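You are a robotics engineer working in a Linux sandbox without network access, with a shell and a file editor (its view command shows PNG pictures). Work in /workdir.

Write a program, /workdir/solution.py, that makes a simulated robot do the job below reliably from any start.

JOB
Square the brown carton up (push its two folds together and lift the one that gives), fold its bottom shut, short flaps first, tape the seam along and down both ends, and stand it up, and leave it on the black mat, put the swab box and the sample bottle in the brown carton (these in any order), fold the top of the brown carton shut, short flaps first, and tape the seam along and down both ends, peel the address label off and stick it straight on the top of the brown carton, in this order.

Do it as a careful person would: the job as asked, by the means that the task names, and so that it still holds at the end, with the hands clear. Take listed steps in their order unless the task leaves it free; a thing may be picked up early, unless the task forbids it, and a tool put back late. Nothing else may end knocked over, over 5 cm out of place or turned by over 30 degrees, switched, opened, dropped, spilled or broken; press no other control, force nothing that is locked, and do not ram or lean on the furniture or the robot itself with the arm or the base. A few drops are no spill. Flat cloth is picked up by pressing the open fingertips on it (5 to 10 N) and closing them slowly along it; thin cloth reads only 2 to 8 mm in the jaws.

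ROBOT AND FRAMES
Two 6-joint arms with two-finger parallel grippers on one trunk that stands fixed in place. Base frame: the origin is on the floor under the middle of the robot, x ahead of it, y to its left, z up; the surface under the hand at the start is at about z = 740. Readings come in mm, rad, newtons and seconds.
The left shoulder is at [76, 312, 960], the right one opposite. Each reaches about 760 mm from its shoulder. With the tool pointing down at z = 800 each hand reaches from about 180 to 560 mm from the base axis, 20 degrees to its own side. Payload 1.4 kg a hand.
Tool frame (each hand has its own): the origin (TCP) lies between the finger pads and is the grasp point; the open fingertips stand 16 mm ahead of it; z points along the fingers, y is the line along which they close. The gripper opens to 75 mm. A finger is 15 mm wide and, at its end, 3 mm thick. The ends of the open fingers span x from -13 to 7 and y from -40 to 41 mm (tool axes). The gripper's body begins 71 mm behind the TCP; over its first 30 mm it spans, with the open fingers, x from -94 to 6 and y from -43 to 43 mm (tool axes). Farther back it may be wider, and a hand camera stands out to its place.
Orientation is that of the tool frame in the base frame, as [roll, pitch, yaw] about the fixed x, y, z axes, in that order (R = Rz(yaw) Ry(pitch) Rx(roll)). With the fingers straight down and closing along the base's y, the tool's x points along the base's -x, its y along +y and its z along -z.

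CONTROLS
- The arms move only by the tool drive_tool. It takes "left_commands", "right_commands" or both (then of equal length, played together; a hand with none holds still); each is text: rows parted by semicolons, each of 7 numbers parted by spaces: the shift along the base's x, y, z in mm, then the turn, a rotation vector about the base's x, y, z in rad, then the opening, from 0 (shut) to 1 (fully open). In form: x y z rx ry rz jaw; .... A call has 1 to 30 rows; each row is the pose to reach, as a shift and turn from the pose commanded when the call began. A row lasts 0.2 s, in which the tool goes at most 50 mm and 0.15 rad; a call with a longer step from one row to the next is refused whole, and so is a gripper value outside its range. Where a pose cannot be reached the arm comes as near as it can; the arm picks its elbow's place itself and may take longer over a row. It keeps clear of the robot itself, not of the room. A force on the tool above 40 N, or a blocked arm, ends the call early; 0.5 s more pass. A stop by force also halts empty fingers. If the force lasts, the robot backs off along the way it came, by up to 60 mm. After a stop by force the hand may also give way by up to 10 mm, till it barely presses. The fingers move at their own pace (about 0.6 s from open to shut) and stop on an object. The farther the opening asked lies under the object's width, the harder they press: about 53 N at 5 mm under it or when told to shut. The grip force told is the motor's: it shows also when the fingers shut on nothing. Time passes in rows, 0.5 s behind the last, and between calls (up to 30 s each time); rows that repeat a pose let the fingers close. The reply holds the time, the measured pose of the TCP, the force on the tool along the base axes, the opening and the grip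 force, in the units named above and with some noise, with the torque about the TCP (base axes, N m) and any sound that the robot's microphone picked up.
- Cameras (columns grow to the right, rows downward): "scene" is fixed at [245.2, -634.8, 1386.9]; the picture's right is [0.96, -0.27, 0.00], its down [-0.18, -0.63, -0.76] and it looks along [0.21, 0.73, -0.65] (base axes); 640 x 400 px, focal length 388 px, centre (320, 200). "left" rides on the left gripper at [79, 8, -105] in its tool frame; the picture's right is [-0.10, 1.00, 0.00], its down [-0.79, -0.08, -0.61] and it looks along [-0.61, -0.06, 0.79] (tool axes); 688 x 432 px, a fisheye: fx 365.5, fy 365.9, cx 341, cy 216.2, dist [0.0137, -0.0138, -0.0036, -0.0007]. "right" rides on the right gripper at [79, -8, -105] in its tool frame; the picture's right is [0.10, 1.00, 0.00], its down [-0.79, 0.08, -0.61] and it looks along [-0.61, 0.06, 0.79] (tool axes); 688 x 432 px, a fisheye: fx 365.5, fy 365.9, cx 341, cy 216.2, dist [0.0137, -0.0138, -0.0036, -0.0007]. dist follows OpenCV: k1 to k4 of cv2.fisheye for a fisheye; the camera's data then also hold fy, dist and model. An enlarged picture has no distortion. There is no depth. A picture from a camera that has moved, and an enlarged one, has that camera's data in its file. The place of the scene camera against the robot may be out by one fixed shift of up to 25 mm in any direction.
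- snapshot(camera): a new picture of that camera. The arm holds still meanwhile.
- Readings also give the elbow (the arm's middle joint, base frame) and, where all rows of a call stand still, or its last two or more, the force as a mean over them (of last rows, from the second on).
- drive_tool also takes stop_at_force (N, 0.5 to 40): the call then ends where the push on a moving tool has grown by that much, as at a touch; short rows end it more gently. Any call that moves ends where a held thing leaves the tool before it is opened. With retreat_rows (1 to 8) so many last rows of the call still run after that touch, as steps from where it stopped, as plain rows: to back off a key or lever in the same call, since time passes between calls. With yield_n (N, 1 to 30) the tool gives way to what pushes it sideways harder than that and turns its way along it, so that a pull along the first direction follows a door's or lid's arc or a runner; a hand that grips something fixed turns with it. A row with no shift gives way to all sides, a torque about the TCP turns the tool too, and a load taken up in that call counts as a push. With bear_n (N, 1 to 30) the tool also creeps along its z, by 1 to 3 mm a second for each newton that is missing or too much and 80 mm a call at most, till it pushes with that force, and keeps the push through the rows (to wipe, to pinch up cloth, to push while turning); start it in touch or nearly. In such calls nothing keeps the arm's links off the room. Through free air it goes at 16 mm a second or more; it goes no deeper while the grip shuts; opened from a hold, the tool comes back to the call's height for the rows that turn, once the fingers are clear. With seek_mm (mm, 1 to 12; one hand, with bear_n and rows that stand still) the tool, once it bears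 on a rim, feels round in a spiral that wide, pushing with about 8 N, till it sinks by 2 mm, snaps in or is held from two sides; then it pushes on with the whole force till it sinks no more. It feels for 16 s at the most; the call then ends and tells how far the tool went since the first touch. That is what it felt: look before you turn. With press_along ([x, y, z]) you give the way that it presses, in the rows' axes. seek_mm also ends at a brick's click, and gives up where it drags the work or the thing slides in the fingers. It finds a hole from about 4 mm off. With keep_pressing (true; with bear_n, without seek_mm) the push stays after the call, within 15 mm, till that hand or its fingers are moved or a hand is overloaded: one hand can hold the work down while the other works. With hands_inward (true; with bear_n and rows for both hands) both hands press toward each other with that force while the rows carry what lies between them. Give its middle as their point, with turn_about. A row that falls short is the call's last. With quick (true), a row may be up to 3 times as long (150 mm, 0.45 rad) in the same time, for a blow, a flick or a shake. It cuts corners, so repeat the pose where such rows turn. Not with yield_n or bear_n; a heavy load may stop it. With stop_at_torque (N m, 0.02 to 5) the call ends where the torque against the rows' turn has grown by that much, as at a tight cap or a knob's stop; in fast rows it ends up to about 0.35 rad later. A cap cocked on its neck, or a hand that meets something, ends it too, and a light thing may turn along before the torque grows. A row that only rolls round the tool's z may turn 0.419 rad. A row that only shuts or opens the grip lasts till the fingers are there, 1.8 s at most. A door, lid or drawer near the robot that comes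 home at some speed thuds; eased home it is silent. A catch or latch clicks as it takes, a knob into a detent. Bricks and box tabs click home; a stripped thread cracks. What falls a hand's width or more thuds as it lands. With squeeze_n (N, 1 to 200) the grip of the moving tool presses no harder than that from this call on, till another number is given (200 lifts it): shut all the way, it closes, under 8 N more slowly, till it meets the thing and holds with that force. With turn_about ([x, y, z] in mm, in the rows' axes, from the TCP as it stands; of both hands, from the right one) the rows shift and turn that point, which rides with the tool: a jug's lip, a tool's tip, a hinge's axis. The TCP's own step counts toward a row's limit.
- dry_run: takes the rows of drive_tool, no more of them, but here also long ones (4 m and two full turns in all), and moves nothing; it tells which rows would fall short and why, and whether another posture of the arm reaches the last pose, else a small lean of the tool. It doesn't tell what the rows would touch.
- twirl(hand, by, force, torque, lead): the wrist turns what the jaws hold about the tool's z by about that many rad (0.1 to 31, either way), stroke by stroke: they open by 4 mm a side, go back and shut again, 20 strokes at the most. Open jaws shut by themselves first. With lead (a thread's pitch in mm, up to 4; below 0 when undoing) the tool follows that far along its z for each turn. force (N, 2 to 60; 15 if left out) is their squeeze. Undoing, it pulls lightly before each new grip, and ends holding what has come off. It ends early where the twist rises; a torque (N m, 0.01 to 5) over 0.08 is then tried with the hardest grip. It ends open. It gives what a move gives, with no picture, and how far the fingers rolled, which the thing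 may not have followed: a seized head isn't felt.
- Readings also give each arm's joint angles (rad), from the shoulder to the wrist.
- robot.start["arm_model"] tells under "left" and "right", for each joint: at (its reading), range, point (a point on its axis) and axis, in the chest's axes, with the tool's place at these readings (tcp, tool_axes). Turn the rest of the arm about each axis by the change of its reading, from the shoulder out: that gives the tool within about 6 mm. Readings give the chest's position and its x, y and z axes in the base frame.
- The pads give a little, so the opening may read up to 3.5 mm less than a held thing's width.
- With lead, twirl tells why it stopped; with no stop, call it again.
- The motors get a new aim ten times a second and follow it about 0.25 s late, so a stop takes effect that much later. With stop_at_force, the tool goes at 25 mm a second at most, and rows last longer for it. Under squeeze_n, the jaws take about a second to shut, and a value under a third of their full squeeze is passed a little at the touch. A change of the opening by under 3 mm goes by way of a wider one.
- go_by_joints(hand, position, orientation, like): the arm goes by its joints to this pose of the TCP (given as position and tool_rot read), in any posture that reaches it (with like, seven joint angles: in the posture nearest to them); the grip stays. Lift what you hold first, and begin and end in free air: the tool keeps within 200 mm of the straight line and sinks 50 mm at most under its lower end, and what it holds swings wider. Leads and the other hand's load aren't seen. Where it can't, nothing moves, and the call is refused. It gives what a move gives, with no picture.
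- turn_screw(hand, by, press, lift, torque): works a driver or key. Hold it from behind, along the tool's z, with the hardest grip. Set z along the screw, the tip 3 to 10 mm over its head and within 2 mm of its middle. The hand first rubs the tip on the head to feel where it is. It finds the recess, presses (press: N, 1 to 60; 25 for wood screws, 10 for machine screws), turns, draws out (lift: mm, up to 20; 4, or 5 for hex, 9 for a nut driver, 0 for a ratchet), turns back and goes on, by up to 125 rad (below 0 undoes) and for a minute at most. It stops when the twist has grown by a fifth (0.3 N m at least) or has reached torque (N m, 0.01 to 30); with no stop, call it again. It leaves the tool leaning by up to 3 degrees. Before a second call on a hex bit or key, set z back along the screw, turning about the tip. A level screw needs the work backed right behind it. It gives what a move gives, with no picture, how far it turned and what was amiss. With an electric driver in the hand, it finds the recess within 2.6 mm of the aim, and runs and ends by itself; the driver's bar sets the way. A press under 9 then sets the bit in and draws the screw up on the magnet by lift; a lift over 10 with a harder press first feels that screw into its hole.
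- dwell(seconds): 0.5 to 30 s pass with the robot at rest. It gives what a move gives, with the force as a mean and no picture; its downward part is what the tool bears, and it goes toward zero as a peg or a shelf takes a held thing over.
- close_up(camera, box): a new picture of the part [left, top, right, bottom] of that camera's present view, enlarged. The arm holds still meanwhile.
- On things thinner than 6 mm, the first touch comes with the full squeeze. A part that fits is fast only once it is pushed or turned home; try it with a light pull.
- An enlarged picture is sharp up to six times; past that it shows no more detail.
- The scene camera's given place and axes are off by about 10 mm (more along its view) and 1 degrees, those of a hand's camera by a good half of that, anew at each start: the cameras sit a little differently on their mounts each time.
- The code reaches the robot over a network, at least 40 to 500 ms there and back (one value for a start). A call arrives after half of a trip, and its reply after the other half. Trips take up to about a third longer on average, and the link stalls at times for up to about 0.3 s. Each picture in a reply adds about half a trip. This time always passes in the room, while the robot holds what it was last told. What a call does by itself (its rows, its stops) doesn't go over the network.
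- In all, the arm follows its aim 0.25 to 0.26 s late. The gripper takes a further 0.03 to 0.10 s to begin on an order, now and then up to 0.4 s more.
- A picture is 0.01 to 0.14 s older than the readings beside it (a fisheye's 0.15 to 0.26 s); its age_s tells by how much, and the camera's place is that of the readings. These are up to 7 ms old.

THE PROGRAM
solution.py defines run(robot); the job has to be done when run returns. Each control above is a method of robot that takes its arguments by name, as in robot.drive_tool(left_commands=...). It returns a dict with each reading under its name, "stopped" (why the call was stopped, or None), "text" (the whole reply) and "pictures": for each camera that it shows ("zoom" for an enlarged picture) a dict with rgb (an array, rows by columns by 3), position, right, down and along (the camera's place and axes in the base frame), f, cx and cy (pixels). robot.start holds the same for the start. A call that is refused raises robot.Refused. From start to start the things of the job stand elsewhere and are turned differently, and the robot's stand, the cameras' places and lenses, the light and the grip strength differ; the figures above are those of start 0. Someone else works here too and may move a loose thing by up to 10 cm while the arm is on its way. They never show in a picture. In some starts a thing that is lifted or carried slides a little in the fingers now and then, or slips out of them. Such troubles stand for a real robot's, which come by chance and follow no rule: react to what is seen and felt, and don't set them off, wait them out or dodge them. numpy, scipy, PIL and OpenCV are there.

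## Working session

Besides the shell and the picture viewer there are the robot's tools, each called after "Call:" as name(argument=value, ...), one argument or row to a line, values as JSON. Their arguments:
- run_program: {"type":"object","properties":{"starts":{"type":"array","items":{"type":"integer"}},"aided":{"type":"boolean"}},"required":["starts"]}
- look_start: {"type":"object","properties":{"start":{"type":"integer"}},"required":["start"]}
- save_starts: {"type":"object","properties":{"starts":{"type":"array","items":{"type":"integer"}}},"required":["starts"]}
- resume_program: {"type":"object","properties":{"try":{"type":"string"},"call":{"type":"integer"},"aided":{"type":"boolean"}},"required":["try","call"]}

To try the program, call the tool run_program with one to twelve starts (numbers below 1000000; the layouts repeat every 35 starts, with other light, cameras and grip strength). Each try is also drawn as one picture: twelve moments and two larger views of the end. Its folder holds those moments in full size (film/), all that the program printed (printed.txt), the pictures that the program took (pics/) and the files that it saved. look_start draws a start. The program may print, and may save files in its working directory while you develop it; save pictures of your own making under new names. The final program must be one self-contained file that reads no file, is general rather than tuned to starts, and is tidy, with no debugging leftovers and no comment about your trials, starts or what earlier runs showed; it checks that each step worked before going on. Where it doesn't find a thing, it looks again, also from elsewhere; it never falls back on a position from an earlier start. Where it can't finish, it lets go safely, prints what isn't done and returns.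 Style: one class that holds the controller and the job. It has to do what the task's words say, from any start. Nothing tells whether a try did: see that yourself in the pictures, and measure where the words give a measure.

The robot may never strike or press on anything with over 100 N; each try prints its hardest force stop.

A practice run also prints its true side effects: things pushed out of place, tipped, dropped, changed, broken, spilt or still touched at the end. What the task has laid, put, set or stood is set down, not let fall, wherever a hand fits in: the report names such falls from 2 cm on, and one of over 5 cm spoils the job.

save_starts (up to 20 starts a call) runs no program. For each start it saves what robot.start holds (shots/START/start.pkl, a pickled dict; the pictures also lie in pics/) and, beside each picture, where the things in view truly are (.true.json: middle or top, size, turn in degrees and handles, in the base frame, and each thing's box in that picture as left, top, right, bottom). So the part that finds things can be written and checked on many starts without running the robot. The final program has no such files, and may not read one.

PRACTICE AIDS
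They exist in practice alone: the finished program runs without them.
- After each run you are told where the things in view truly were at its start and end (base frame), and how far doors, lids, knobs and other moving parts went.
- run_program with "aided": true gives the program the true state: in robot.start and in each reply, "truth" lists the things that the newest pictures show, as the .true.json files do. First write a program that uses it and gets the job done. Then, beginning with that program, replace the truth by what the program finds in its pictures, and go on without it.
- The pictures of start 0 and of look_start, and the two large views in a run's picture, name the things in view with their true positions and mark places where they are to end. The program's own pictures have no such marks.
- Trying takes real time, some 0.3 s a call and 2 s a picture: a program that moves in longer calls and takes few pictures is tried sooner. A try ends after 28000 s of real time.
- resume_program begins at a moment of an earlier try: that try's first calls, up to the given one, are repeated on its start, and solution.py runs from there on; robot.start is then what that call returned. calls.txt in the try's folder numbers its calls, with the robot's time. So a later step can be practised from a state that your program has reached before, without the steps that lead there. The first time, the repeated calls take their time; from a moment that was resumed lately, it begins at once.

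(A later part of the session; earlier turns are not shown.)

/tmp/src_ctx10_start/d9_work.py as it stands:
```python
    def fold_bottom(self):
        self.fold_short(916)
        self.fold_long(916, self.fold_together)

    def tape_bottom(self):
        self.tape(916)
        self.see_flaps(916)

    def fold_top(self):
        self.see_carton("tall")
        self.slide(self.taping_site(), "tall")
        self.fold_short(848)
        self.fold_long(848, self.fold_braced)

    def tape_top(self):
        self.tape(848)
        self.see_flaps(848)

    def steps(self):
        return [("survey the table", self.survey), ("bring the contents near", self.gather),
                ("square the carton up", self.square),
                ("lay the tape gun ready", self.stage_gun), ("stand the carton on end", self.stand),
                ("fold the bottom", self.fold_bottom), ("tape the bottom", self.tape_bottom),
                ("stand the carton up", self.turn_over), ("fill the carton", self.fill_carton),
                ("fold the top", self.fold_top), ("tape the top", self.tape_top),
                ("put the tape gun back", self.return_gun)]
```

```bash
cd /workdir; sed -n 350,400p src/a_base.py; cat src/b_things.py; sed -n 1,248p src/c_core.py
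```

```text
            within = cv2.fillConvexPoly(np.zeros((HEIGHT, WIDTH), np.uint8), hull, 1) > 0
            values = evidence(view, kind)[within & ~taken]
            count += (values > 0).sum(), (values < 0).sum() + (values == 0).sum() / 5, len(values), cv2.contourArea(hull)
            taken = taken | within
    right, wrong, seen, whole = counts.T
    return (right / (right + wrong + 1)).mean(), seen[0] / (whole[0] + 1)


def rim(length, width, z):
    """Points along the edges of a rectangle, and the edges' outward normals."""
    corners = block(length, width, z, z)[:4]
    spans = np.roll(corners, -1, 0) - corners
    steps = np.linspace(0.03, 0.97, 36)[:, None, None]
    return (corners + steps * spans).reshape(-1, 3), np.tile(unit(np.cross(spans, Z)), (36, 1))


def find_edges(view, eye, points, normals, kind, reach):
    """Seeks a colour's edge near these points; gives which were found, and their planes through the camera."""
    pixels = project(eye, points)
    along = unit(project(eye, points + np.cross(Z, normals)) - pixels)
    across = along[:, ::-1] * (1, -1)
    across *= np.sign(((project(eye, points + normals) - pixels) * across).sum(1))[:, None]
    offsets = np.arange(-reach - 5, reach + 6)
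    line = (pixels[:, None] + offsets[:, None] * across[:, None]).clip(-1, WIDTH)
    colour = sample(evidence(view, kind), line)
    windows = np.lib.stride_tricks.sliding_window_view(colour, 11, axis=1)
    step = np.minimum(windows[..., :3].mean(2), -windows[..., -3:].mean(2))
    sharp = windows[..., :5].mean(2) - windows[..., 6:].mean(2)
    best = np.argmax((step + sharp) * (1 - 0.3 * np.abs(offsets[5:-5]) / reach), 1)
    found = step[np.arange(len(best)), best] > 0.45
    pixels = pixels + across * (best - reach)[:, None]
    line = (pixels[:, None] + np.arange(-4, 4.1, 0.5)[:, None] * across[:, None]).clip(-1, WIDTH)
    profile = sample(view.rgb, line).astype(float)
    outside = profile[:, -3:].mean(1, keepdims=True)
    contrast = profile[:, :3].mean(1, keepdims=True) - outside
    inside = ((profile - outside) * contrast).sum(2) / ((contrast ** 2).sum(2) + 1e-6)
    pixels = pixels + across * (inside.clip(0, 1).sum(1) / 2 - 4.25)[:, None]
    return found, unit(np.cross(rays(pixels), rays(pixels + along)))


def misfit(eye, points, planes):
    """By about how many pixels the points miss their planes."""
    local = ((points - eye[0])[..., None, :] @ eye[1])[..., 0, :]
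    return FOCAL * (unit(local) * planes).sum(-1)


# ----------------------------------------------------------------------------- the things

TABLE, MAT_TOP = 740.0, 742.0
MAT_SIZE, FLAT_SIZE = (290, 390), (241, 342)
RIMS = {"mat": (*rim(*MAT_SIZE, MAT_TOP), "dark", 1.2), "flat": (*rim(*FLAT_SIZE, 751), "brown", 3.5)}
PLATFORM = solid(ZERO, block(336, 880, 800, 868))
FURNITURE = {  # round the mat
    "rack": block(600, 600, 0, 2000, 355, 680),
    "leaflet": block(300, 500, TABLE, 1010, 370, 0),
    "wall": block(300, 3000, 0, 2000, 520, 0),
    "towel": block(190, 400, TABLE, 798, -25, -615),
    "clutter": block(300, 300, TABLE, 800, 220, -650),
}
END, SIDE, BOARD, FLAP = 103.5, 73.5, 3.5, 70.0  # the carton's half length, half width, board and flaps
BOTTOM, TOP = 916.0, 848.0  # the height of its shut flaps when it stands upside down, and upright
TALL, SHUT = (block(2 * SIDE, 2 * END, MAT_TOP, top) for top in (BOTTOM, TOP))
LYING = block(174, 2 * END, MAT_TOP, 889)
LABEL_SIZE, FEEDER_EDGE = (114, 76), -33


def flapped(top, angles):
    """The standing carton's body and its upper flaps (near, far, left, right), bent in by these angles."""
    parts = [block(2 * SIDE, 2 * END, MAT_TOP, top - 1)]
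    for angle, out, far, half in zip(angles, (-X, X, Y, -Y), (71.5, 71.5, 101.5, 101.5), (END, END, 70, 70)):
        plate = block(BOARD, 2 * half, 0, FLAP) @ back(rz(atan(out[1], out[0])) @ ry(-angle))
        parts.append(plate + far * out + (top - 2) * Z)
    return np.array(parts)


SHAPES = {
    "flat": [("brown", block(*FLAT_SIZE, 745, 751), 1)],
    "box": [("green", block(105, 45, TABLE, 780), 1)],
    "bottle": [("blue", drum(19, 798, 814), 1)],
    "gun": [("gaudy", block(120, 22, 755, 783, -93, -17), 1), ("gaudy", drum(55, 745, 795, 37, 7.5), 1)],
    "label": [("white", block(*LABEL_SIZE, 815, 815), 1), ("dark", block(118, 120, TABLE, 814, 26), 1),
              ("dark", block(*LABEL_SIZE, 815, 815), -2)],
}
BUTT_END = [("gaudy", block(24, 20, 783, 783, x, -17), weight) for x, weight in ((-141, 10), (-165, -10))]
HAUNTS = {  # the hand that handles a thing, and the middle and spread of its places round the mat
    "gun": ("right", (50, -320, 0), (170, 130, 180)),
    "box": ("left", (0, 240, 0), (230, 160, 90)),
    "bottle": ("left", (20, 210, 0), (250, 190, 0)),
    "label": ("left", (130, 270, 0), (130, 110, 50)),
}
BULK = {
    "label": [block(118, 120, TABLE, 816, 26), block(*LABEL_SIZE, 811, 816)],
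    "box": [SHAPES["box"][0][1]],
    "bottle": [drum(23, TABLE, 814)],
    "gun": [block(130, 24, TABLE, 785, -88, -17), block(112, 112, TABLE, 798, 37, 7.5),
            block(65, 48, TABLE, 798, 122, -40)],
}
BALLS = {  # balls that fill the things that are carried
    "gun": np.array([(x, -17, 769, 17) for x in range(-140, -30, 20)] + [(105, -30, 769, 22)]
                    + [(37 + 30 * cos(a), 7.5 + 30 * sin(a), 769, 30) for a in range(0, 360, 45)]
                    + [(141, -50, z, 12.5) for z in (754, 769, 784)] + [(125, -30, z, 7) for z in (749, 769, 789)]),
    "box": grid((-32, 0, 32), [0], [760], [29]),
    "bottle": grid([0], [0], (764, 792), [28]),
}
GRIPS = {  # the fingers' least opening before the grip, their squeeze, and the widths that they may then read
    "gun": (0.7, 200, (15, 27)), "box": (0.8, 25, (36, 54)), "bottle": (0.75, 25, (32, 41)),
}
SQUARING_HANDS = (0, 0, 30, 28), (-40, 0, 23, 16), (40, 25, 35, 30)  # liked, least and most
HANDLES = {"box": (12, 775), "bottle": (0, 816)}  # the box is held off centre, to lie clear of the right flap
BUTT, NECK = vec(-75, -17, 766), vec(-52, -17, 766)  # where the gun's handle is gripped
HOLDS = (-18, 30, -35, 40, -15), (-5, -5, -30, 39, 38)  # settings that often suit the left hand on the carton
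PRESSES = 9, 12, 15  # of the roller on the seam, try by try
GUN_WEIGHT, GUN_BALANCE = 4.3, vec(10, -5, 769)
ROLLER, ROLLER_RADIUS = vec(141, -50, 769), 12.5


def by_the_neck(turn=0.0, shift=0.0):
    """The TCP and the tool's axes in the gun's frame, the gun being turned about the jaws and shifted along the fingers."""
    R = rz(180) @ DOWN @ ry(-turn)
    return NECK - shift * R[..., 2], R


def lying_tube(angle):
    """Corners of the carton opened by that angle, about the middle of the long wall that it lies on."""
    lean, rise = 140 * cos(angle), 140 * sin(angle) + 2 * BOARD
    ring = ((-END, 0 * rise), (END, 0 * rise), (END - lean, rise), (-END - lean, rise))
    return np.stack([vec(x, y, MAT_TOP + z) for x in (-120.5, 120.5) for y, z in ring], -2)


def standing_tube(angle):
    """Corners of the same when it stands on its top flaps, about its middle."""
    return np.stack([vec(x * sin(angle), y - x * cos(angle), z)
                     for x, y, z in block(2 * SIDE, 2 * END, MAT_TOP, 983)], -2)


def holding(place, top, x, y, heading, pitch, roll):
    """The shut left hand on the carton's top."""
    return on(place, vec(x, y, top), rz(heading) @ leaning(1, pitch, 0) @ rz(roll), 0)


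def pinch(place, side, point, pitch, off=0, force=0):
    """A shut hand on an end wall of the carton, which it touches with one corner only, so that the carton can pivot."""
    R = leaning(side, pitch, 38) @ rz(-20 * side)
    return on(place, point + side * (END + off) * Y, R, 0, -side * force * Y, CORNER)


class Packer:
    """The controller of both arms, and the job."""

    def __init__(self, robot):
        self.robot = robot
        self.rng = np.random.default_rng(0)
        self.arms = {hand: SimpleNamespace(side=side, fix=NO_FIX, jaw=1.0, weight=0.0, balance=ZERO,
                                           held=None, cargo=np.zeros((0, 4)), colours=[], visited=[], apexes=None)
                     for hand, side in SIDES.items()}
        self.places = {}  # where each thing was last seen
        self.homes = {}  # where it was first picked up
        self.solids = {}  # what the arms keep clear of
        self.sightings = []  # edges of known outlines in pictures, for the calibration
        self.sighted_flat = None  # where the flat carton lay in them
        self.views = []  # the latest pictures of the carton
        self.sites = {}  # where the carton is taped, by the height of its seam
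        self.stage = None  # where the gun lies between its uses
        self.taped = None  # the height of the seam that has got its tape last
        self.read(robot.start)
        for hand, arm in self.arms.items():
            self.rest(hand)
            picture = robot.start["pictures"][hand]
            p, R = arm.sent
            axes = Rotation.from_matrix(np.c_[picture["right"], picture["down"], picture["along"]]).as_matrix()
            arm.mount = (picture["position"] - p) @ R, R.T @ axes
            lens = [[picture["f"], 0, picture["cx"]], [0, picture["fy"], picture["cy"]], [0, 0, 1]]
            pinhole = [[FOCAL, 0, MIDDLE[0]], [0, FOCAL, MIDDLE[1]], [0, 0, 1]]
            arm.lens = cv2.fisheye.initUndistortRectifyMap(
                np.array(lens), np.array(picture["dist"], float), np.eye(3), np.array(pinhole), (WIDTH, HEIGHT),
                cv2.CV_32FC1)

    # ------------------------------------------------------------------------- moving

    def call(self, control, **arguments):
        reply = getattr(self.robot, control)(**arguments)
        if "left_tool_rot" in reply:
            self.read(reply)
        return reply

    def read(self, reply):
        self.reply = {key: value for key, value in reply.items() if key != "pictures"}
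        for hand, arm in self.arms.items():
            R = Rotation.from_euler("xyz", reply[hand + "_tool_rot"]).as_matrix()
            arm.q = inverse(arm.side, NO_FIX, np.array(reply[hand + "_position"]), R)[0]
            arm.width = reply[hand + "_width"]

    def rest(self, hand):
        """Takes the arm's measured pose as the commanded one."""
        arm = self.arms[hand]
        pose = forward(arm.side, NO_FIX, arm.q)
        arm.sent, arm.ordered, arm.goal, arm.force, arm.bias = (pose.p, pose.R), arm.q, arm.q, ZERO, np.zeros(6)

    def pose(self, hand, q=None):
        arm = self.arms[hand]
        return forward(arm.side, arm.fix, arm.q if q is None else q)

    def where(self, hand, point=TIP):
        pose = self.pose(hand)
        return pose.p + pose.R @ point

    def joints(self, hand, target):
        arm = self.arms[hand]
        return inverse(arm.side, arm.fix, target.p - target.R @ target.point, target.R)

    def order(self, hand, q, force=ZERO, point=TIP):
        """What the soft joints must be told so as to stand at q, bear their load and press with that force."""
        arm, pose = self.arms[hand], self.pose(hand, q)
        torque = 0
        for push, spot in ((force, point), (arm.weight * Z, arm.balance)):
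            lever = (pose.p + pose.R @ spot)[..., None, :] - pose.origins
            torque = torque + (np.cross(pose.axes, lever) * push[..., None, :]).sum(-1)
        return np.clip(q + torque / STIFFNESS + arm.bias, LOWEST + 0.7, HIGHEST - 0.7)

    def drive(self, orders, jaws, hold=0, **options):
        """Plays lists of joint orders and openings, with rows between where a step would be too long."""
        marks = {hand: np.c_[np.vstack([self.arms[hand].ordered, q]), np.r_[self.arms[hand].jaw, jaws[hand]]]
                 for hand, q in orders.items()}
        counts = 1
        for hand, mark in marks.items():
            pose = forward(SIDES[hand], NO_FIX, np.linspace(mark[:-1, :6], mark[1:, :6], 9))
            turns = norm(spin_of((pose.R[1:] @ back(pose.R[:-1])).reshape(-1, 3, 3))).reshape(8, -1)
            steps = np.maximum(norm(np.diff(pose.p, axis=0)) / 44, turns / 7.8).max(0) * 8
            counts = np.maximum(counts, np.ceil(steps).astype(int))
        times = np.concatenate([k + np.arange(1, n + 1) / n for k, n in enumerate(counts)] + [[len(counts)] * hold])
        heard = ""
        while len(times):
            rows = {hand: vec(*(np.interp(times[:30], np.arange(len(mark)), column) for column in mark.T))
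                    for hand, mark in marks.items()}
            poses = {hand: forward(SIDES[hand], NO_FIX, row[:, :6]) for hand, row in rows.items()}
            turns = {hand: np.radians(spin_of(pose.R @ self.arms[hand].sent[1].T)) for hand, pose in poses.items()}
            count = min(np.argmax(np.r_[norm(turn) > 2.4, True]) for turn in turns.values())
            for hand, pose in poses.items():
                arm = self.arms[hand]
                table = np.c_[pose.p - arm.sent[0], turns[hand], rows[hand][:, 6]][:count]
                options[hand + "_commands"] = ";".join(" ".join("%.5f" % x for x in row) for row in table)
            reply = self.call("drive_tool", **options)
            for hand, pose in poses.items():
                arm = self.arms[hand]
                arm.sent = pose.p[count - 1], pose.R[count - 1]
                arm.ordered, arm.jaw = rows[hand][count - 1, :6], rows[hand][count - 1, 6]
            if reply["stopped"] or "out of reach" in reply["text"]:
                for hand in marks:
                    self.rest(hand)
                raise RuntimeError("a move was cut short: %s" % (reply["stopped"] or "out of reach"))
            heard += "".join(line for line in reply["text"].splitlines() if line.startswith("heard"))
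            times = times[count:]
        return heard

    def move(self, speed=30, hold=0, **ways):
        """Moves the hands in straight lines through their aims, at so many mm a row."""
        ways = {hand: way if isinstance(way, list) else [way] for hand, way in ways.items()}
        orders, jaws = {hand: [] for hand in ways}, {hand: [self.arms[hand].jaw] for hand in ways}
        state = {hand: (self.arms[hand].goal, self.arms[hand].force) for hand in ways}
        for leg in range(max(map(len, ways.values()))):
            spans, count = {}, 1
            for hand, way in ways.items():
                target, pose = way[min(leg, len(way) - 1)], self.pose(hand, state[hand][0])
                shift, turn = target.p - pose.p - pose.R @ target.point, spin_of(target.R @ pose.R.T)
                spans[hand] = target, shift, turn
                count = max(count, norm(shift) / speed, norm(turn) / 6, norm(target.force - state[hand][1]) / 6)
            to_go = np.linspace(1, 0, int(np.ceil(count)) + 1)[1:, None]
            for hand, (target, shift, turn) in spans.items():
                q, slack = self.joints(hand, aim(target.p - to_go * shift, spin(-to_go * turn) @ target.R,
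                                                 point=target.point))
                if slack.min() < -1:
                    raise RuntimeError("the %s hand cannot reach %s" % (hand, target.p.round()))
                force = target.force + to_go * (state[hand][1] - target.force)
                orders[hand] += list(self.order(hand, q, force, target.point))
                jaw = jaws[hand][-1] if target.jaw is None else target.jaw
                jaws[hand] += list(jaw + to_go[:, 0] * (jaws[hand][-1] - jaw))
                state[hand] = q[-1], target.force
        for hand in ways:
            self.arms[hand].goal, self.arms[hand].force = state[hand]
        return self.drive(orders, {hand: jaw[1:] for hand, jaw in jaws.items()}, hold)

    def lag(self, hand, point=TIP):
        """From where the point of the tool is to where it should be."""
        goal = self.pose(hand, self.arms[hand].goal)
        return goal.p + goal.R @ point - self.where(hand, point)

    def trim(self, hand, point=TIP, touching=None, gain=0.8):
        """Makes the next orders allow for the lag, except along the direction of a touch."""
        arm = self.arms[hand]
        if touching is None:
            arm.bias = arm.bias + gain * (arm.goal - arm.q)
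        else:
            lag, goal = self.lag(hand, point), self.pose(hand, arm.goal)
            lag = lag - touching * (lag @ touching)
            arm.bias = arm.bias + gain * (inverse(arm.side, arm.fix, goal.p + lag, goal.R)[0] - arm.goal)

    def reach(self, speed=20, within=1.5, **targets):
        """Moves through free air and corrects until the hands are there."""
        for _ in range(4):
            self.move(speed, 1, **targets)
            if all(norm(self.lag(hand, target.point)) < within for hand, target in targets.items()):
                return
            for hand in targets:
                self.trim(hand)

    def grip(self, hand, jaw, squeeze=200):
        """Only opens or shuts the fingers; gives the opening in mm."""
        def drive():
            self.drive({hand: [self.arms[hand].ordered]}, {hand: [jaw]}, 5 if jaw == 0 else 2, squeeze_n=squeeze)

        if not self.attempt(drive):
            drive()
        return self.arms[hand].width

    # ------------------------------------------------------------------------- planning

    def balls(self, hand, q=None, jaw=None, bare=False):
        """The balls that fill an arm and, unless bare, what it carries."""
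        arm = self.arms[hand]
        own = hand_balls(arm.jaw if jaw is None else jaw)
        return arm_balls(self.pose(hand, q), own if bare else np.vstack([arm.cargo, own]))

    def obstacles(self, ignore=()):
        return [box for name, boxes in self.solids.items() if name not in ignore for box in boxes]

    def room(self, hand, q, jaw=None, ignore=()):
        """The gap between the arm in these postures and the table, the things, itself and the other arm."""
        centres, radii = self.balls(hand, q, jaw, "fingers" in ignore)
        gap = box_gap(centres[..., :-2, :], radii[:-2], [PLATFORM, *self.obstacles(ignore)])
        bulky = radii > (9 if "fingers" in ignore else 0)
        gap = np.minimum(gap, (centres[..., 2] - radii)[..., bulky].min(-1) - MAT_TOP)
        gap = np.minimum(gap, norm(centres[..., UPPER_ARM_BALLS, :] - centres[..., CAMERA_BALL, None, :]).min(-1) - 58)
        if "fingers" not in ignore:
            gap = np.minimum(gap, box_gap(centres[..., MOTOR_BALLS, :], 55, self.obstacles(ignore)))
        if "arm" not in ignore:
            side, other = SIDES[hand], OTHER[hand]
            gap = np.minimum(gap, ball_gap(centres, radii, *self.balls(other)) - 12)
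            gap = np.minimum(gap, ball_gap(*link_balls(side, q), *link_balls(-side, self.arms[other].q)) - 32)
        return gap

    def route(self, hand, goal, jaw, hints, wide, leash):
        """Postures that lead to the goal, so wide of everything, by a lazy search of a random road map.

        The hand strays from the box between its start and its goal by no more than the leash.
        """
        arm = self.arms[hand]
        ends = np.array([arm.goal, goal])
        pose = self.pose(hand, ends)

        def room(q):
            stray = np.abs(self.pose(hand, q).p - pose.p.mean(0)) - np.ptp(pose.p, axis=0) / 2
            return np.minimum(self.room(hand, q, jaw), wide + leash - stray.max(-1))

        clear = [inverse(arm.side, arm.fix, pose.p + way * far, pose.R)
                 for way in (Z, -pose.R[..., 2], unit(Z - pose.R[..., 2])) for far in (30, 70, 120, 180)]
        between = np.linspace(*ends, 110) + self.rng.normal(size=(110, 6)) * (25, 0, 0, 0, 20, 15)
        between[:, 1:4] = self.rng.uniform((-50, 35, -25), (45, 125, 84), (110, 3))
        near = np.linspace(*ends, 70) + self.rng.normal(size=(70, 6)) * 13 - (0, 10, 5, 0, 0, 0)
        nodes = np.vstack([q[slack > 3] for q, slack in clear] + [between, near, *hints])
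        nodes = nodes.clip(LOWEST + (4, 4, 36, 4, 12, 4), HIGHEST - (4, 4, 4, 4, 12, 4))
        nodes = np.vstack([ends, nodes[room(nodes) > wide / 2]])
        start_gaps = room(ends)
        cost = cdist(nodes * SWEEP, nodes * SWEEP) + 60
        checked = set()
        for _ in range(500):
            distance, before = dijkstra(cost, indices=1, return_predecessors=True)
            if distance[0] > 1e5:
                break
            path = [0]
            while path[-1] != 1:
                path.append(before[path[-1]])
            for i, j in zip(path, path[1:]):
                if (i, j) not in checked:
                    q = np.linspace(nodes[i], nodes[j], int(cost[i, j] / 22))
                    needed = np.minimum(wide, (start_gaps - 2 + wide / 150 * cdist(q * SWEEP, ends * SWEEP)).min(1))
                    if (room(q) < needed).any():
                        cost[i, j] = cost[j, i] = np.inf
                        break
                    checked.add((i, j))
            else:
                return nodes[path[1:]]
        return None

    def paced(self, hand, start, end, jaw):
        """Rows from one posture to another: short near both ends, near obstacles, and where the arm is stretched.

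        A held thing is carried briskly, since its weight turns it in the fingers as time goes by.
        """
        length, shares = norm((end - start) * SWEEP), np.linspace(0, 1, 41)
        q = np.linspace(start, end, 41)
        paces = np.min([self.room(hand, q, jaw), 2 * q[:, 2] - 55, 22 + length * (0.5 - np.abs(shares - 0.5)) / 2], 0)
        paces = np.minimum(paces[1:], paces[:-1]).clip(170 if self.arms[hand].held else 18, 170)
        rows = np.r_[0, np.cumsum(length / 40 / paces)]
        shares = np.interp(np.linspace(0, rows[-1], 2 + int(rows[-1]))[1:], rows, shares)
```

```bash
cd /workdir; cat src/d9_work.py src/d4_fold.py src/d3_carry.py
```

```text
    # ------------------------------------------------------------------------- the job

    def make_room(self):
        """Brings the contents near, and lays the gun aside if it hinders the hand that will open the carton."""
        self.fetch(*HANDLES)
        flat = self.places["carton"]
        if self.squaring_site(flat)[1] < 13:
            site = self.squaring_site(flat, ["gun"])[0]
            way = np.linspace(*(at(place, -70 * Y) + place * Z for place in (flat, site)), 4)
            reserved = [solid(place, block(*FLAT_SIZE, TABLE, 751)) for place in way]
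            reserved.append(solid(site, block(130, 100, TABLE, 790, -20, -290)))
            if self.plan_stage([self.gun_grip()[0]], reserved)[1] > 7:
                self.stage_gun(reserved=reserved)

    def prepare_taping(self):
        """Chooses where the carton will be taped, and lays the gun ready, clear of its way there."""
        self.sites = {top: self.taping_site(top) for top in (BOTTOM, TOP)}
        way = np.linspace(self.places["carton"], self.sites[BOTTOM], 3)
        self.stage_gun(by_the_neck(), reserved=[solid(place, block(235, 2 * END, TABLE, 790)) for place in way])

    def bring_to_taping_site(self):
        self.see_carton(TALL)
        self.slide(self.sites[TOP], TALL)

    def settle_on_mat(self):
        """Slides the carton in if a corner stands over the mat's edge."""
        place, mat = self.places["carton"], self.places["mat"]
        if (np.abs(at(place, SHUT) - mat * (1, 1, 0))[:, :2] > np.array(MAT_SIZE) / 2 - 1).any():
            self.slide(mat + (place - mat).clip((-45, -65, 0), (45, 65, 0)), SHUT, (12, 12, 6))

    def close(self, top):
        if self.taped != top:
            self.fold_long(top)
            self.tape(top)
        self.check_tape(top)

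    def steps(self):
        return [("survey the table", self.survey),
                ("make room", self.make_room),
                ("square the carton up", self.square),
                ("lay the tape gun ready", self.prepare_taping),
                ("stand the carton on end", self.stand),
                ("fold the short bottom flaps", lambda: self.fold_short(BOTTOM)),
                ("fold and tape the long bottom flaps", lambda: self.close(BOTTOM)),
                ("stand the carton up", self.turn_over),
                ("put the swab box in", lambda: self.stow("box")),
                ("put the sample bottle in", lambda: self.stow("bottle")),
                ("slide the carton back", self.bring_to_taping_site),
                ("fold the short top flaps", lambda: self.fold_short(TOP)),
                ("fold and tape the long top flaps", lambda: self.close(TOP)),
                ("leave the carton on the mat", self.settle_on_mat),
                ("stick the label on", self.label),
                ("put the tape gun back", self.return_gun)]

    def withdraw(self, hand):
        """Stops pressing, frees fingers that are shut on the carton and lifts the hand out of the things."""
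        arm, pose = self.arms[hand], self.pose(hand)
        arm.goal, arm.force, arm.bias = arm.q, ZERO, np.zeros(6)
        if arm.held and arm.width < GRIPS[arm.held[0]][2][0] - 4:
            name, point, R = arm.held
            axes = pose.R @ R.T
            self.places[name] = vec(*(pose.p - axes @ (point * (1, 1, 0)))[:2], atan(axes[1, 0], axes[0, 0]))
            self.release(hand, 0)
        elif not len(arm.cargo) and arm.jaw == 0 and arm.width > 2:
            self.release(hand, min(1, arm.width / 75 + 0.2))
        lifts = aim(pose.p + np.arange(0, 180, 15)[:, None] * Z, pose.R, point=ZERO)
        q, slack = self.joints(hand, lifts)
        enough = (self.room(hand, q, ignore=["arm"]) > 12) | np.r_[slack[1:] < 0, True]
        self.move(10, **{hand: aim(lifts.p[enough.argmax()], pose.R, point=ZERO)})

    def put_away(self, hand):
        """Sets what the hand holds down where it came from, and parks the arm."""
        arm = self.arms[hand]
        if arm.held:
            self.put(hand, self.places[arm.held[0]])
        self.park(hand)
        self.rest(hand)

    def recover(self):
        """Brings both arms to rest, clear of everything."""
        if "mat" in self.places:
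            for _ in range(3):
                if all([self.attempt(lambda: action(hand)) for action in (self.withdraw, self.put_away) for hand in SIDES]):
                    break
        if "gun" in self.homes and not self.arms["right"].held:
            self.attempt(lambda: self.find("right", "gun"))

    @staticmethod
    def attempt(action):
        try:
            action()
        except Exception as trouble:
            print("Trouble:", trouble)
            return False
        return True

    def give_up(self):
        """Leaves the label on its feeder and the gun in its place."""
        if len(self.arms["left"].cargo) and not self.arms["left"].held:
            self.travel("left", on(self.places["label"], vec(-50, -20, 880), leaning(1, 58, 0) @ rz(-90)))
            self.release("left", 0.5)
        if "gun" in self.homes and abs(wrap(self.places["gun"][2] - self.homes["gun"][2])) > 15:
            self.return_gun()

    def persist(self, step):
        """Each step looks at how things stand, so one that fails can be begun again once the hands are free."""
        for _ in range(5):
            if self.attempt(step):
                return True
            self.recover()
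            if any(arm.held for arm in self.arms.values()):
                break
        return False

    def work(self):
        steps = self.steps()
        for number, (_, step) in enumerate(steps):
            if not self.persist(step):
                self.attempt(self.give_up)
                print("Not done: " + "; ".join(name for name, _ in steps[number:]))
                break
        self.recover()

    # ------------------------------------------------------------------------- folding

    def tip_on(self, flap, angle, force=0, off=0):
        """Shut fingertips on a flap that is bent in by that angle."""
        along, normal = Z * cos(angle) - flap.out * sin(angle), Z * sin(angle) + flap.out * cos(angle)
        spot = flap.hinge + np.interp(angle, (45, 90), (54, flap.lever)) * along + (4 + off) * normal
        return on(self.places["carton"], spot, flap.axes(angle), 0, -force * normal)

    def over_flap(self, flap, angle=0):
        return shifted(self.tip_on(flap, angle, off=22), 45 * Z)

    def fold(self, goal, stride, most, **flaps):
        """Bends a flap inward under each hand's tips, in step; gives the angles that they came to."""
        place = self.places["carton"]

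        def bent(hand):
            lever = (self.where(hand) - at(place, flaps[hand].hinge)) @ rz(place[2])
            return wrap(atan(-lever @ flaps[hand].out, lever[2]) - 86) + 90

        self.reach(within=3, **{hand: self.tip_on(flap, 0, off=18) for hand, flap in flaps.items()})
        angle, forces, history = 0, np.full(len(flaps), 2.0), []
        for _ in range(30):
            pushes = {hand: self.tip_on(flaps[hand], angle, force) for hand, force in zip(flaps, forces)}
            self.move(7, 1, **pushes)
            reached = np.array([bent(hand) for hand in flaps])
            self.trace("fold", angle, reached, forces)
            history.append(reached.min())
            stalled = len(history) > 4 and forces.max() >= most and history[-1] < history[-3] + 2
            if reached.min() > goal - 4 or stalled:
                break
            forces = np.clip(forces + 0.15 * (angle - reached), 0, most)
            angle = min(goal, reached.min() + stride)
        self.move(7, 29, **pushes)
        return reached

    def lift_off(self, height, *hands):
        self.move(12, **{hand: aim(vec(*self.where(hand)[:2], height), self.pose(hand, self.arms[hand].goal).R)
                         for hand in hands})
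        self.trace("off")

    def fold_short(self, top):
        """Bends the short flaps so far in that they spring back to level; the contents may stop the left one."""
        self.see_flaps(top)
        place = self.places["carton"]

        def flap(side, pitch):
            return SimpleNamespace(
                hinge=vec(1.4 * pitch - 45, 101.5 * side, top - 4.5), out=side * Y, lever=54,
                axes=lambda angle: leaning(side, pitch, np.interp(angle, (0, 90, 135, 165), (50, 25, 15, 5))))

        def leeway(pitch):
            return self.leeway(both(lambda side: [
                on(place, vec(-35, side * y, top + z), flap(side, pitch).axes(angle), 0)
                for angle, y, z in ((0, 127, 95), (90, 48, 0), (150, 72, -50), (150, 72, 80))]), ["carton"])

        pitch = self.choose(leeway, [8], [5], [22], 12)[0][0]
        flaps = both(lambda side: flap(side, pitch))
        self.trace("plan", pitch, leeway(np.array([pitch])))
        self.bring(**{hand: self.over_flap(flaps[hand]) for hand in SIDES})
        reached = self.fold(154, 28, 6, **flaps)
        self.lift_off(top + 80, *SIDES)
        if (reached < (125, 143)).any():
            raise RuntimeError("the short flaps do not bend in")

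    def long_flap(self, hand, top, ys, lever=54, others=(0, 0), beside=None):
        """The near flap for the left hand or the far one for the right, with the hand's best pose on it.

        The other flap goes through a range of angles meanwhile; beside is where the other hand will be.
        """
        place, side = self.places["carton"], SIDES[hand]
        walls = [solid(place, block(2 * SIDE, 2 * END, TABLE, top))]
        own, other = ([solid(place, block(BOARD + FLAP * sin(angle), 2 * END, top, top + FLAP * cos(angle),
                                          way * (FLAP * sin(angle) / 2 - 71.5))) for angle in angles]
                      for way, angles in ((side, [0]), (-side, np.linspace(*others, 4))))

        def flap(y, pitch, lean, roll):
            return SimpleNamespace(hinge=vec(-71.5 * side, y, top - 1.5), out=-side * X, lever=lever,
                                   axes=lambda angle: leaning(side, pitch, lean) @ rz(roll))

        def leeway(*settings):
            over_it, upright = self.over_flap(flap(*settings)), self.tip_on(flap(*settings), 0)
            down = self.tip_on(flap(*settings), 90)
            gaps = [self.leeway({hand: [over_it, upright]}, ["carton"], work=walls + own + other[:1]),
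                    self.leeway({hand: [down, shifted(down, 85 * Z)]}, ["carton"], work=walls + other)]
            return np.min(gaps + [self.apart({hand: down, OTHER[hand]: beside}) - 8] if beside else gaps, 0)

        liked = (40, 35, 0) if hand == "left" else (15, 42, 0)
        settings, gap = self.choose(leeway, (ys[-1], *liked), (ys[0], 5, 15, -90), (ys[-1], 60, 58, 90), 16)
        self.trace("plan", hand, settings, gap)
        return flap(*settings)

    def fold_together(self, top):
        """Folds both long flaps at once, so that the pushes on the empty carton cancel."""
        far = self.long_flap("right", top, [0], others=(90, 90))
        near = self.long_flap("left", top, [0], others=(90, 90), beside=self.tip_on(far, 90))
        self.bring(left=self.over_flap(near), right=self.over_flap(far))
        self.fold(90, 14, 10, left=near, right=far)
        self.lift_off(top + 85, *SIDES)

    def fold_braced(self, top):
        """Folds the far flap while the left hand, astride the near one, backs the wall and holds a short flap down."""
        place = self.places["carton"]

        def brace(pitch, lean):
            R = leaning(1, pitch, lean) @ rz(90)
            return [on(place, vec(22.5 * cos(pitch) - SIDE - off, 72, top - 9 - 22.5 * sin(pitch)) - far * R[..., 2],
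                       R, 0.6, point=CORNER) for far, off in ((90, 4), (30, 10), (0, 8), (0, 0))]

        way = brace(*self.choose(lambda *settings: self.leeway({"left": brace(*settings)}, ["carton"]),
                                 (16, 55), (5, 50), (22, 62), 12)[0])
        far = self.long_flap("right", top, (20, 55), beside=way[-1])
        self.bring(left=way[0], right=self.over_flap(far))
        self.reach(within=3, left=way[1])
        self.move(7, 1, left=way[2:])
        self.trace("brace", self.lag("left"))
        self.fold(90, 18, 9, right=far)
        self.move(12, left=way[2::-1], right=shifted(self.tip_on(far, 90), 85 * Z))

    def fold_held(self, top, hand):
        """Folds the hand's long flap while the other hand holds the carton down by the folded one."""
        holder = OTHER[hand]
        folded = self.long_flap(holder, top, (-25, 25), 32, (0, 70))
        held = self.tip_on(folded, 90)
        flap = self.long_flap(hand, top, folded.hinge[1:2], others=(90, 90), beside=held)
        self.bring(**{holder: self.over_flap(folded, 45), hand: self.over_flap(flap)})
        self.reach(within=3, **{holder: self.tip_on(folded, 45, off=8)})
        self.move(7, 2, **{holder: [self.tip_on(folded, 65, 3), self.tip_on(folded, 90, 8),
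                                    pressing(held, -3 * folded.out - 27 * Z)]})
        self.trace("held", self.lag(holder))
        self.fold(90, 18, 9, **{hand: flap})
        self.lift_off(top + 85, *SIDES)

    def fold_long(self, top):
        """Folds the long flaps down on the short ones; let go, they spring half open."""
        for _ in range(5):
            near, far, _ = self.see_flaps(top)
            if near and far:
                return self.slide(self.sites[top], flapped(top, (52, 52, 90, 90)), (7, 8, 3), lambda: self.tapeable(top))
            if near or far:
                self.fold_held(top, "right" if near else "left")
            elif top == BOTTOM:
                self.fold_together(top)
            else:
                self.fold_braced(top)
        raise RuntimeError("the long flaps do not go down")

    # ------------------------------------------------------------------------- moving the carton

    def see_carton(self, *shapes, inwards=((50, 110),) * 2):
        """Finds the carton in a picture from each hand; tells which of these shapes it has."""
        near = self.places["carton"]
        self.views = self.views_of(near, shapes[0][..., 2].max() - 70, inwards)
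        fits = [self.fit(self.views, [("brown", shape, 1)], near, (120, 120, 35)) for shape in shapes]
        best = int(np.argmax([score for _, score in fits]))
        self.note("carton", fits[best][0], shapes[best])
        self.trace("see", self.views, [("brown", part, 1) for part in shapes[best].reshape(-1, 8, 3)], fits[best][0], best,
                   [fit[1] / 100 for fit in fits], fill(self.views, [("brown", shapes[best], 1)], fits[best][0]))
        if fill(self.views, [("brown", shapes[best], 1)], fits[best][0])[0] < 0.6:
            raise RuntimeError("the carton is not where it was left")
        return best

    def see_flaps(self, top):
        """Finds the standing carton; tells which of its upper flaps (near, far, short ones) have been folded."""
        states = ((0, 0, 0), (0, 0, 90), (52, 0, 90), (0, 52, 90), (52, 52, 90), (90, 90, 90))
        best = self.see_carton(*(flapped(top, (*state, state[2])) for state in states), inwards=((98, 135), (20, 80)))
        return [angle > 0 for angle in states[best]]

    def site_leeway(self, site, ignore=()):
        return self.clear_of_things(site, rim(2 * SIDE, 2 * END, 770)[0][::3], ignore)

    def taping_site(self, top):
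        """The free place on the mat that suits the arms best for taping at that height."""
        def leeway(x, y, yaw, slant):
            site = vec(x, y, yaw)
            overhang = mat[1] - 92 - y
            return np.min([self.site_leeway(site, ["gun"]) - 5, self.taping_leeway(site, top, slant), 20 - overhang / 2], 0)

        mat = self.places["mat"]
        low, high = (mat[0] - 60, mat[1] - 112, -4, 150), (mat[0] + 88, mat[1] + 75, 15, 170)
        liked = np.clip((460, max(-75, mat[1] - 92), 6, 165), low, high)
        settings, gap = self.choose(leeway, liked, low, high, 20)
        self.trace("plan", "site", settings, gap)
        return settings[:3]

    def carry(self, grip, site, lift, landing, stagger=0, roll=0):
        """Pinches the end walls at the grip, lifts that point and brings it to its landing on the site.

        Off its centre of weight, the lifted carton swings round until the mat stops it, or it hangs free; then
        it is rolled home over its lowest edge.  An untaped one leans to the right: the right hand touches it
        first, and is staggered so as to press it toward square.
        """
        place = self.places["carton"]
        start, end = at(place, grip * X + 7 * Y) + place * Z, at(site, landing * X) + site * Z
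        low, rest = grip[2], landing[2]
        arc = [(-roll * behind, rest + roll * above - 2) for behind, above in ((1, 0.53), (0.62, 0.46), (0.29, 0.29), (0, 0))]
        stages = [(0, 0, z, offs, 0) for z, offs in ((low + 45, (16, 36)), (low, (11, 23)), (low, (11, 0)), (low, (0, 0)))]
        stages += [(share, -roll * share, z, (0, 0), 7) for share, z in ((0, low), (0.3, (low + lift) / 2), (0.8, lift), (1, lift))]
        stages += [(1, x, z, (0, 0), 7) for x, z in (arc if roll else arc[-1:])]
        stages += [(1, 0, z, (off, off), 0) for z, off in ((rest, 0), (rest, 20), (rest + 45, 26))]

        def ways(first, last):
            return both(lambda side: [
                pinch(start + share * (end - start), side, vec(x, 0, z) - side * stagger * vec(share, 0, 1 - share) / 2,
                      first + share * (last - first), offs[side < 0], force) for share, x, z, offs, force in stages])

        pitches, leeway = self.choose(lambda *pitches: self.leeway(ways(*pitches), ["carton"]),
                                      (25, 10), (0, -10), (55, 50), 18)
        self.trace("plan", site, pitches, leeway)
        way = ways(*pitches)

        def play(speed, first, last):
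            self.move(speed, 3, **{hand: way[hand][first:last] for hand in SIDES})
            self.trace("carry", last)
            return norm(self.where("left", CORNER) - self.where("right", CORNER)) - 2 * END

        self.bring(**{hand: way[hand][0] for hand in SIDES})
        self.reach(within=3, **{hand: way[hand][1] for hand in SIDES})
        if abs(play(6, 2, 5)) < 15:
            play(10, 5, 8)
            play(7, 8, -3)
            play(9, -3, None)
            self.places["carton"] = site
        else:
            self.move(9, **{hand: way[hand][1::-1] for hand in SIDES})
        self.solids["carton"] = [solid(self.places["carton"], block(200, 2 * END, TABLE, rest + 90))]

    def stand(self):
        """Stands the lying tube on its top flaps, square and at the taping site."""
        site = self.sites[BOTTOM]
        for _ in range(8):
            place, angle, shape = self.see_tube(self.places["carton"], lying_tube, standing_tube)
            if shape is standing_tube:
                if abs(angle - 90) < 8 and (np.abs(place - site) < (14, 14, 5)).all():
                    return
                self.true_up(place, angle, site)
            elif angle < 78:
                self.square()
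            else:
                self.carry(vec(-38, 0, 790), site, 914, vec(-25.5, 0, 900.5), np.clip(50 - angle / 2, -4, 8))
        raise RuntimeError("the carton does not stand square")

    def true_up(self, place, angle, site):
        """Takes the standing tube by its short flaps to the site, and there bends it a little past square."""
        past = np.clip(162 - 0.8 * angle, 75, 112)
        stages = ((place, angle, 1020, 0.8), (place, angle, 962, 0.8), (place, angle, 962, 0), (site, past, 964, 0),
                  (site, 90, 964, 0), (site, 90, 962, 0.5), (site, 90, 1015, 0.5))

        def ways(pitch):
            return both(lambda side: [on(spot, vec(0, 101.5 * side, z), rz(bend - 90) @ leaning(side, pitch, 0), jaw,
                                         point=ZERO) for spot, bend, z, jaw in stages])

        pitch, leeway = self.choose(lambda pitch: self.leeway(ways(pitch), ["carton"]), [15], [10], [50], 15)
        self.trace("plan", pitch, leeway)
        way = ways(pitch[0])
        self.bring(**{hand: way[hand][0] for hand in SIDES})
        for first, last, hold in ((1, 2, 1), (2, 3, 4), (3, 4, 15), (4, 6, 3), (6, 7, 0)):
            self.move(9, hold, **{hand: way[hand][first:last] for hand in SIDES})
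            self.trace("true", last)
        self.note("carton", site, standing_tube(90))

    def slide(self, site, shape, near=(14, 14, 5), enough=lambda: False):
        """Slides the standing carton until it is so near to a site, or stands well enough."""
        for leniency in (1, 1, 1.3, 1.6, 2):
            if enough() or (np.abs(self.places["carton"] - site) < leniency * np.array(near)).all():
                return
            self.carry(815 * Z, site, 815, 815 * Z)
            self.see_carton(shape)
        raise RuntimeError("the carton does not come to its place")

    def turn_over(self):
        """Turns the carton over toward the far side, and stands it where it is to be filled."""
        site = self.loading_site()
        for _ in range(10):
            if self.see_carton(TALL, LYING):
                self.carry(vec(-5, 0, 785), site, 851, vec(-30.5, 0, 834))
            elif self.tape_lengths(BOTTOM)[0] > 100:
                self.carry(vec(-42, 0, 830), site, 902, vec(42, 0, 828), roll=115)
            elif (np.abs(self.places["carton"] - site) > (25, 25, 10)).any():
                self.carry(815 * Z, site, 815, 815 * Z)
            else:
                return
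        raise RuntimeError("the carton does not turn over")
```

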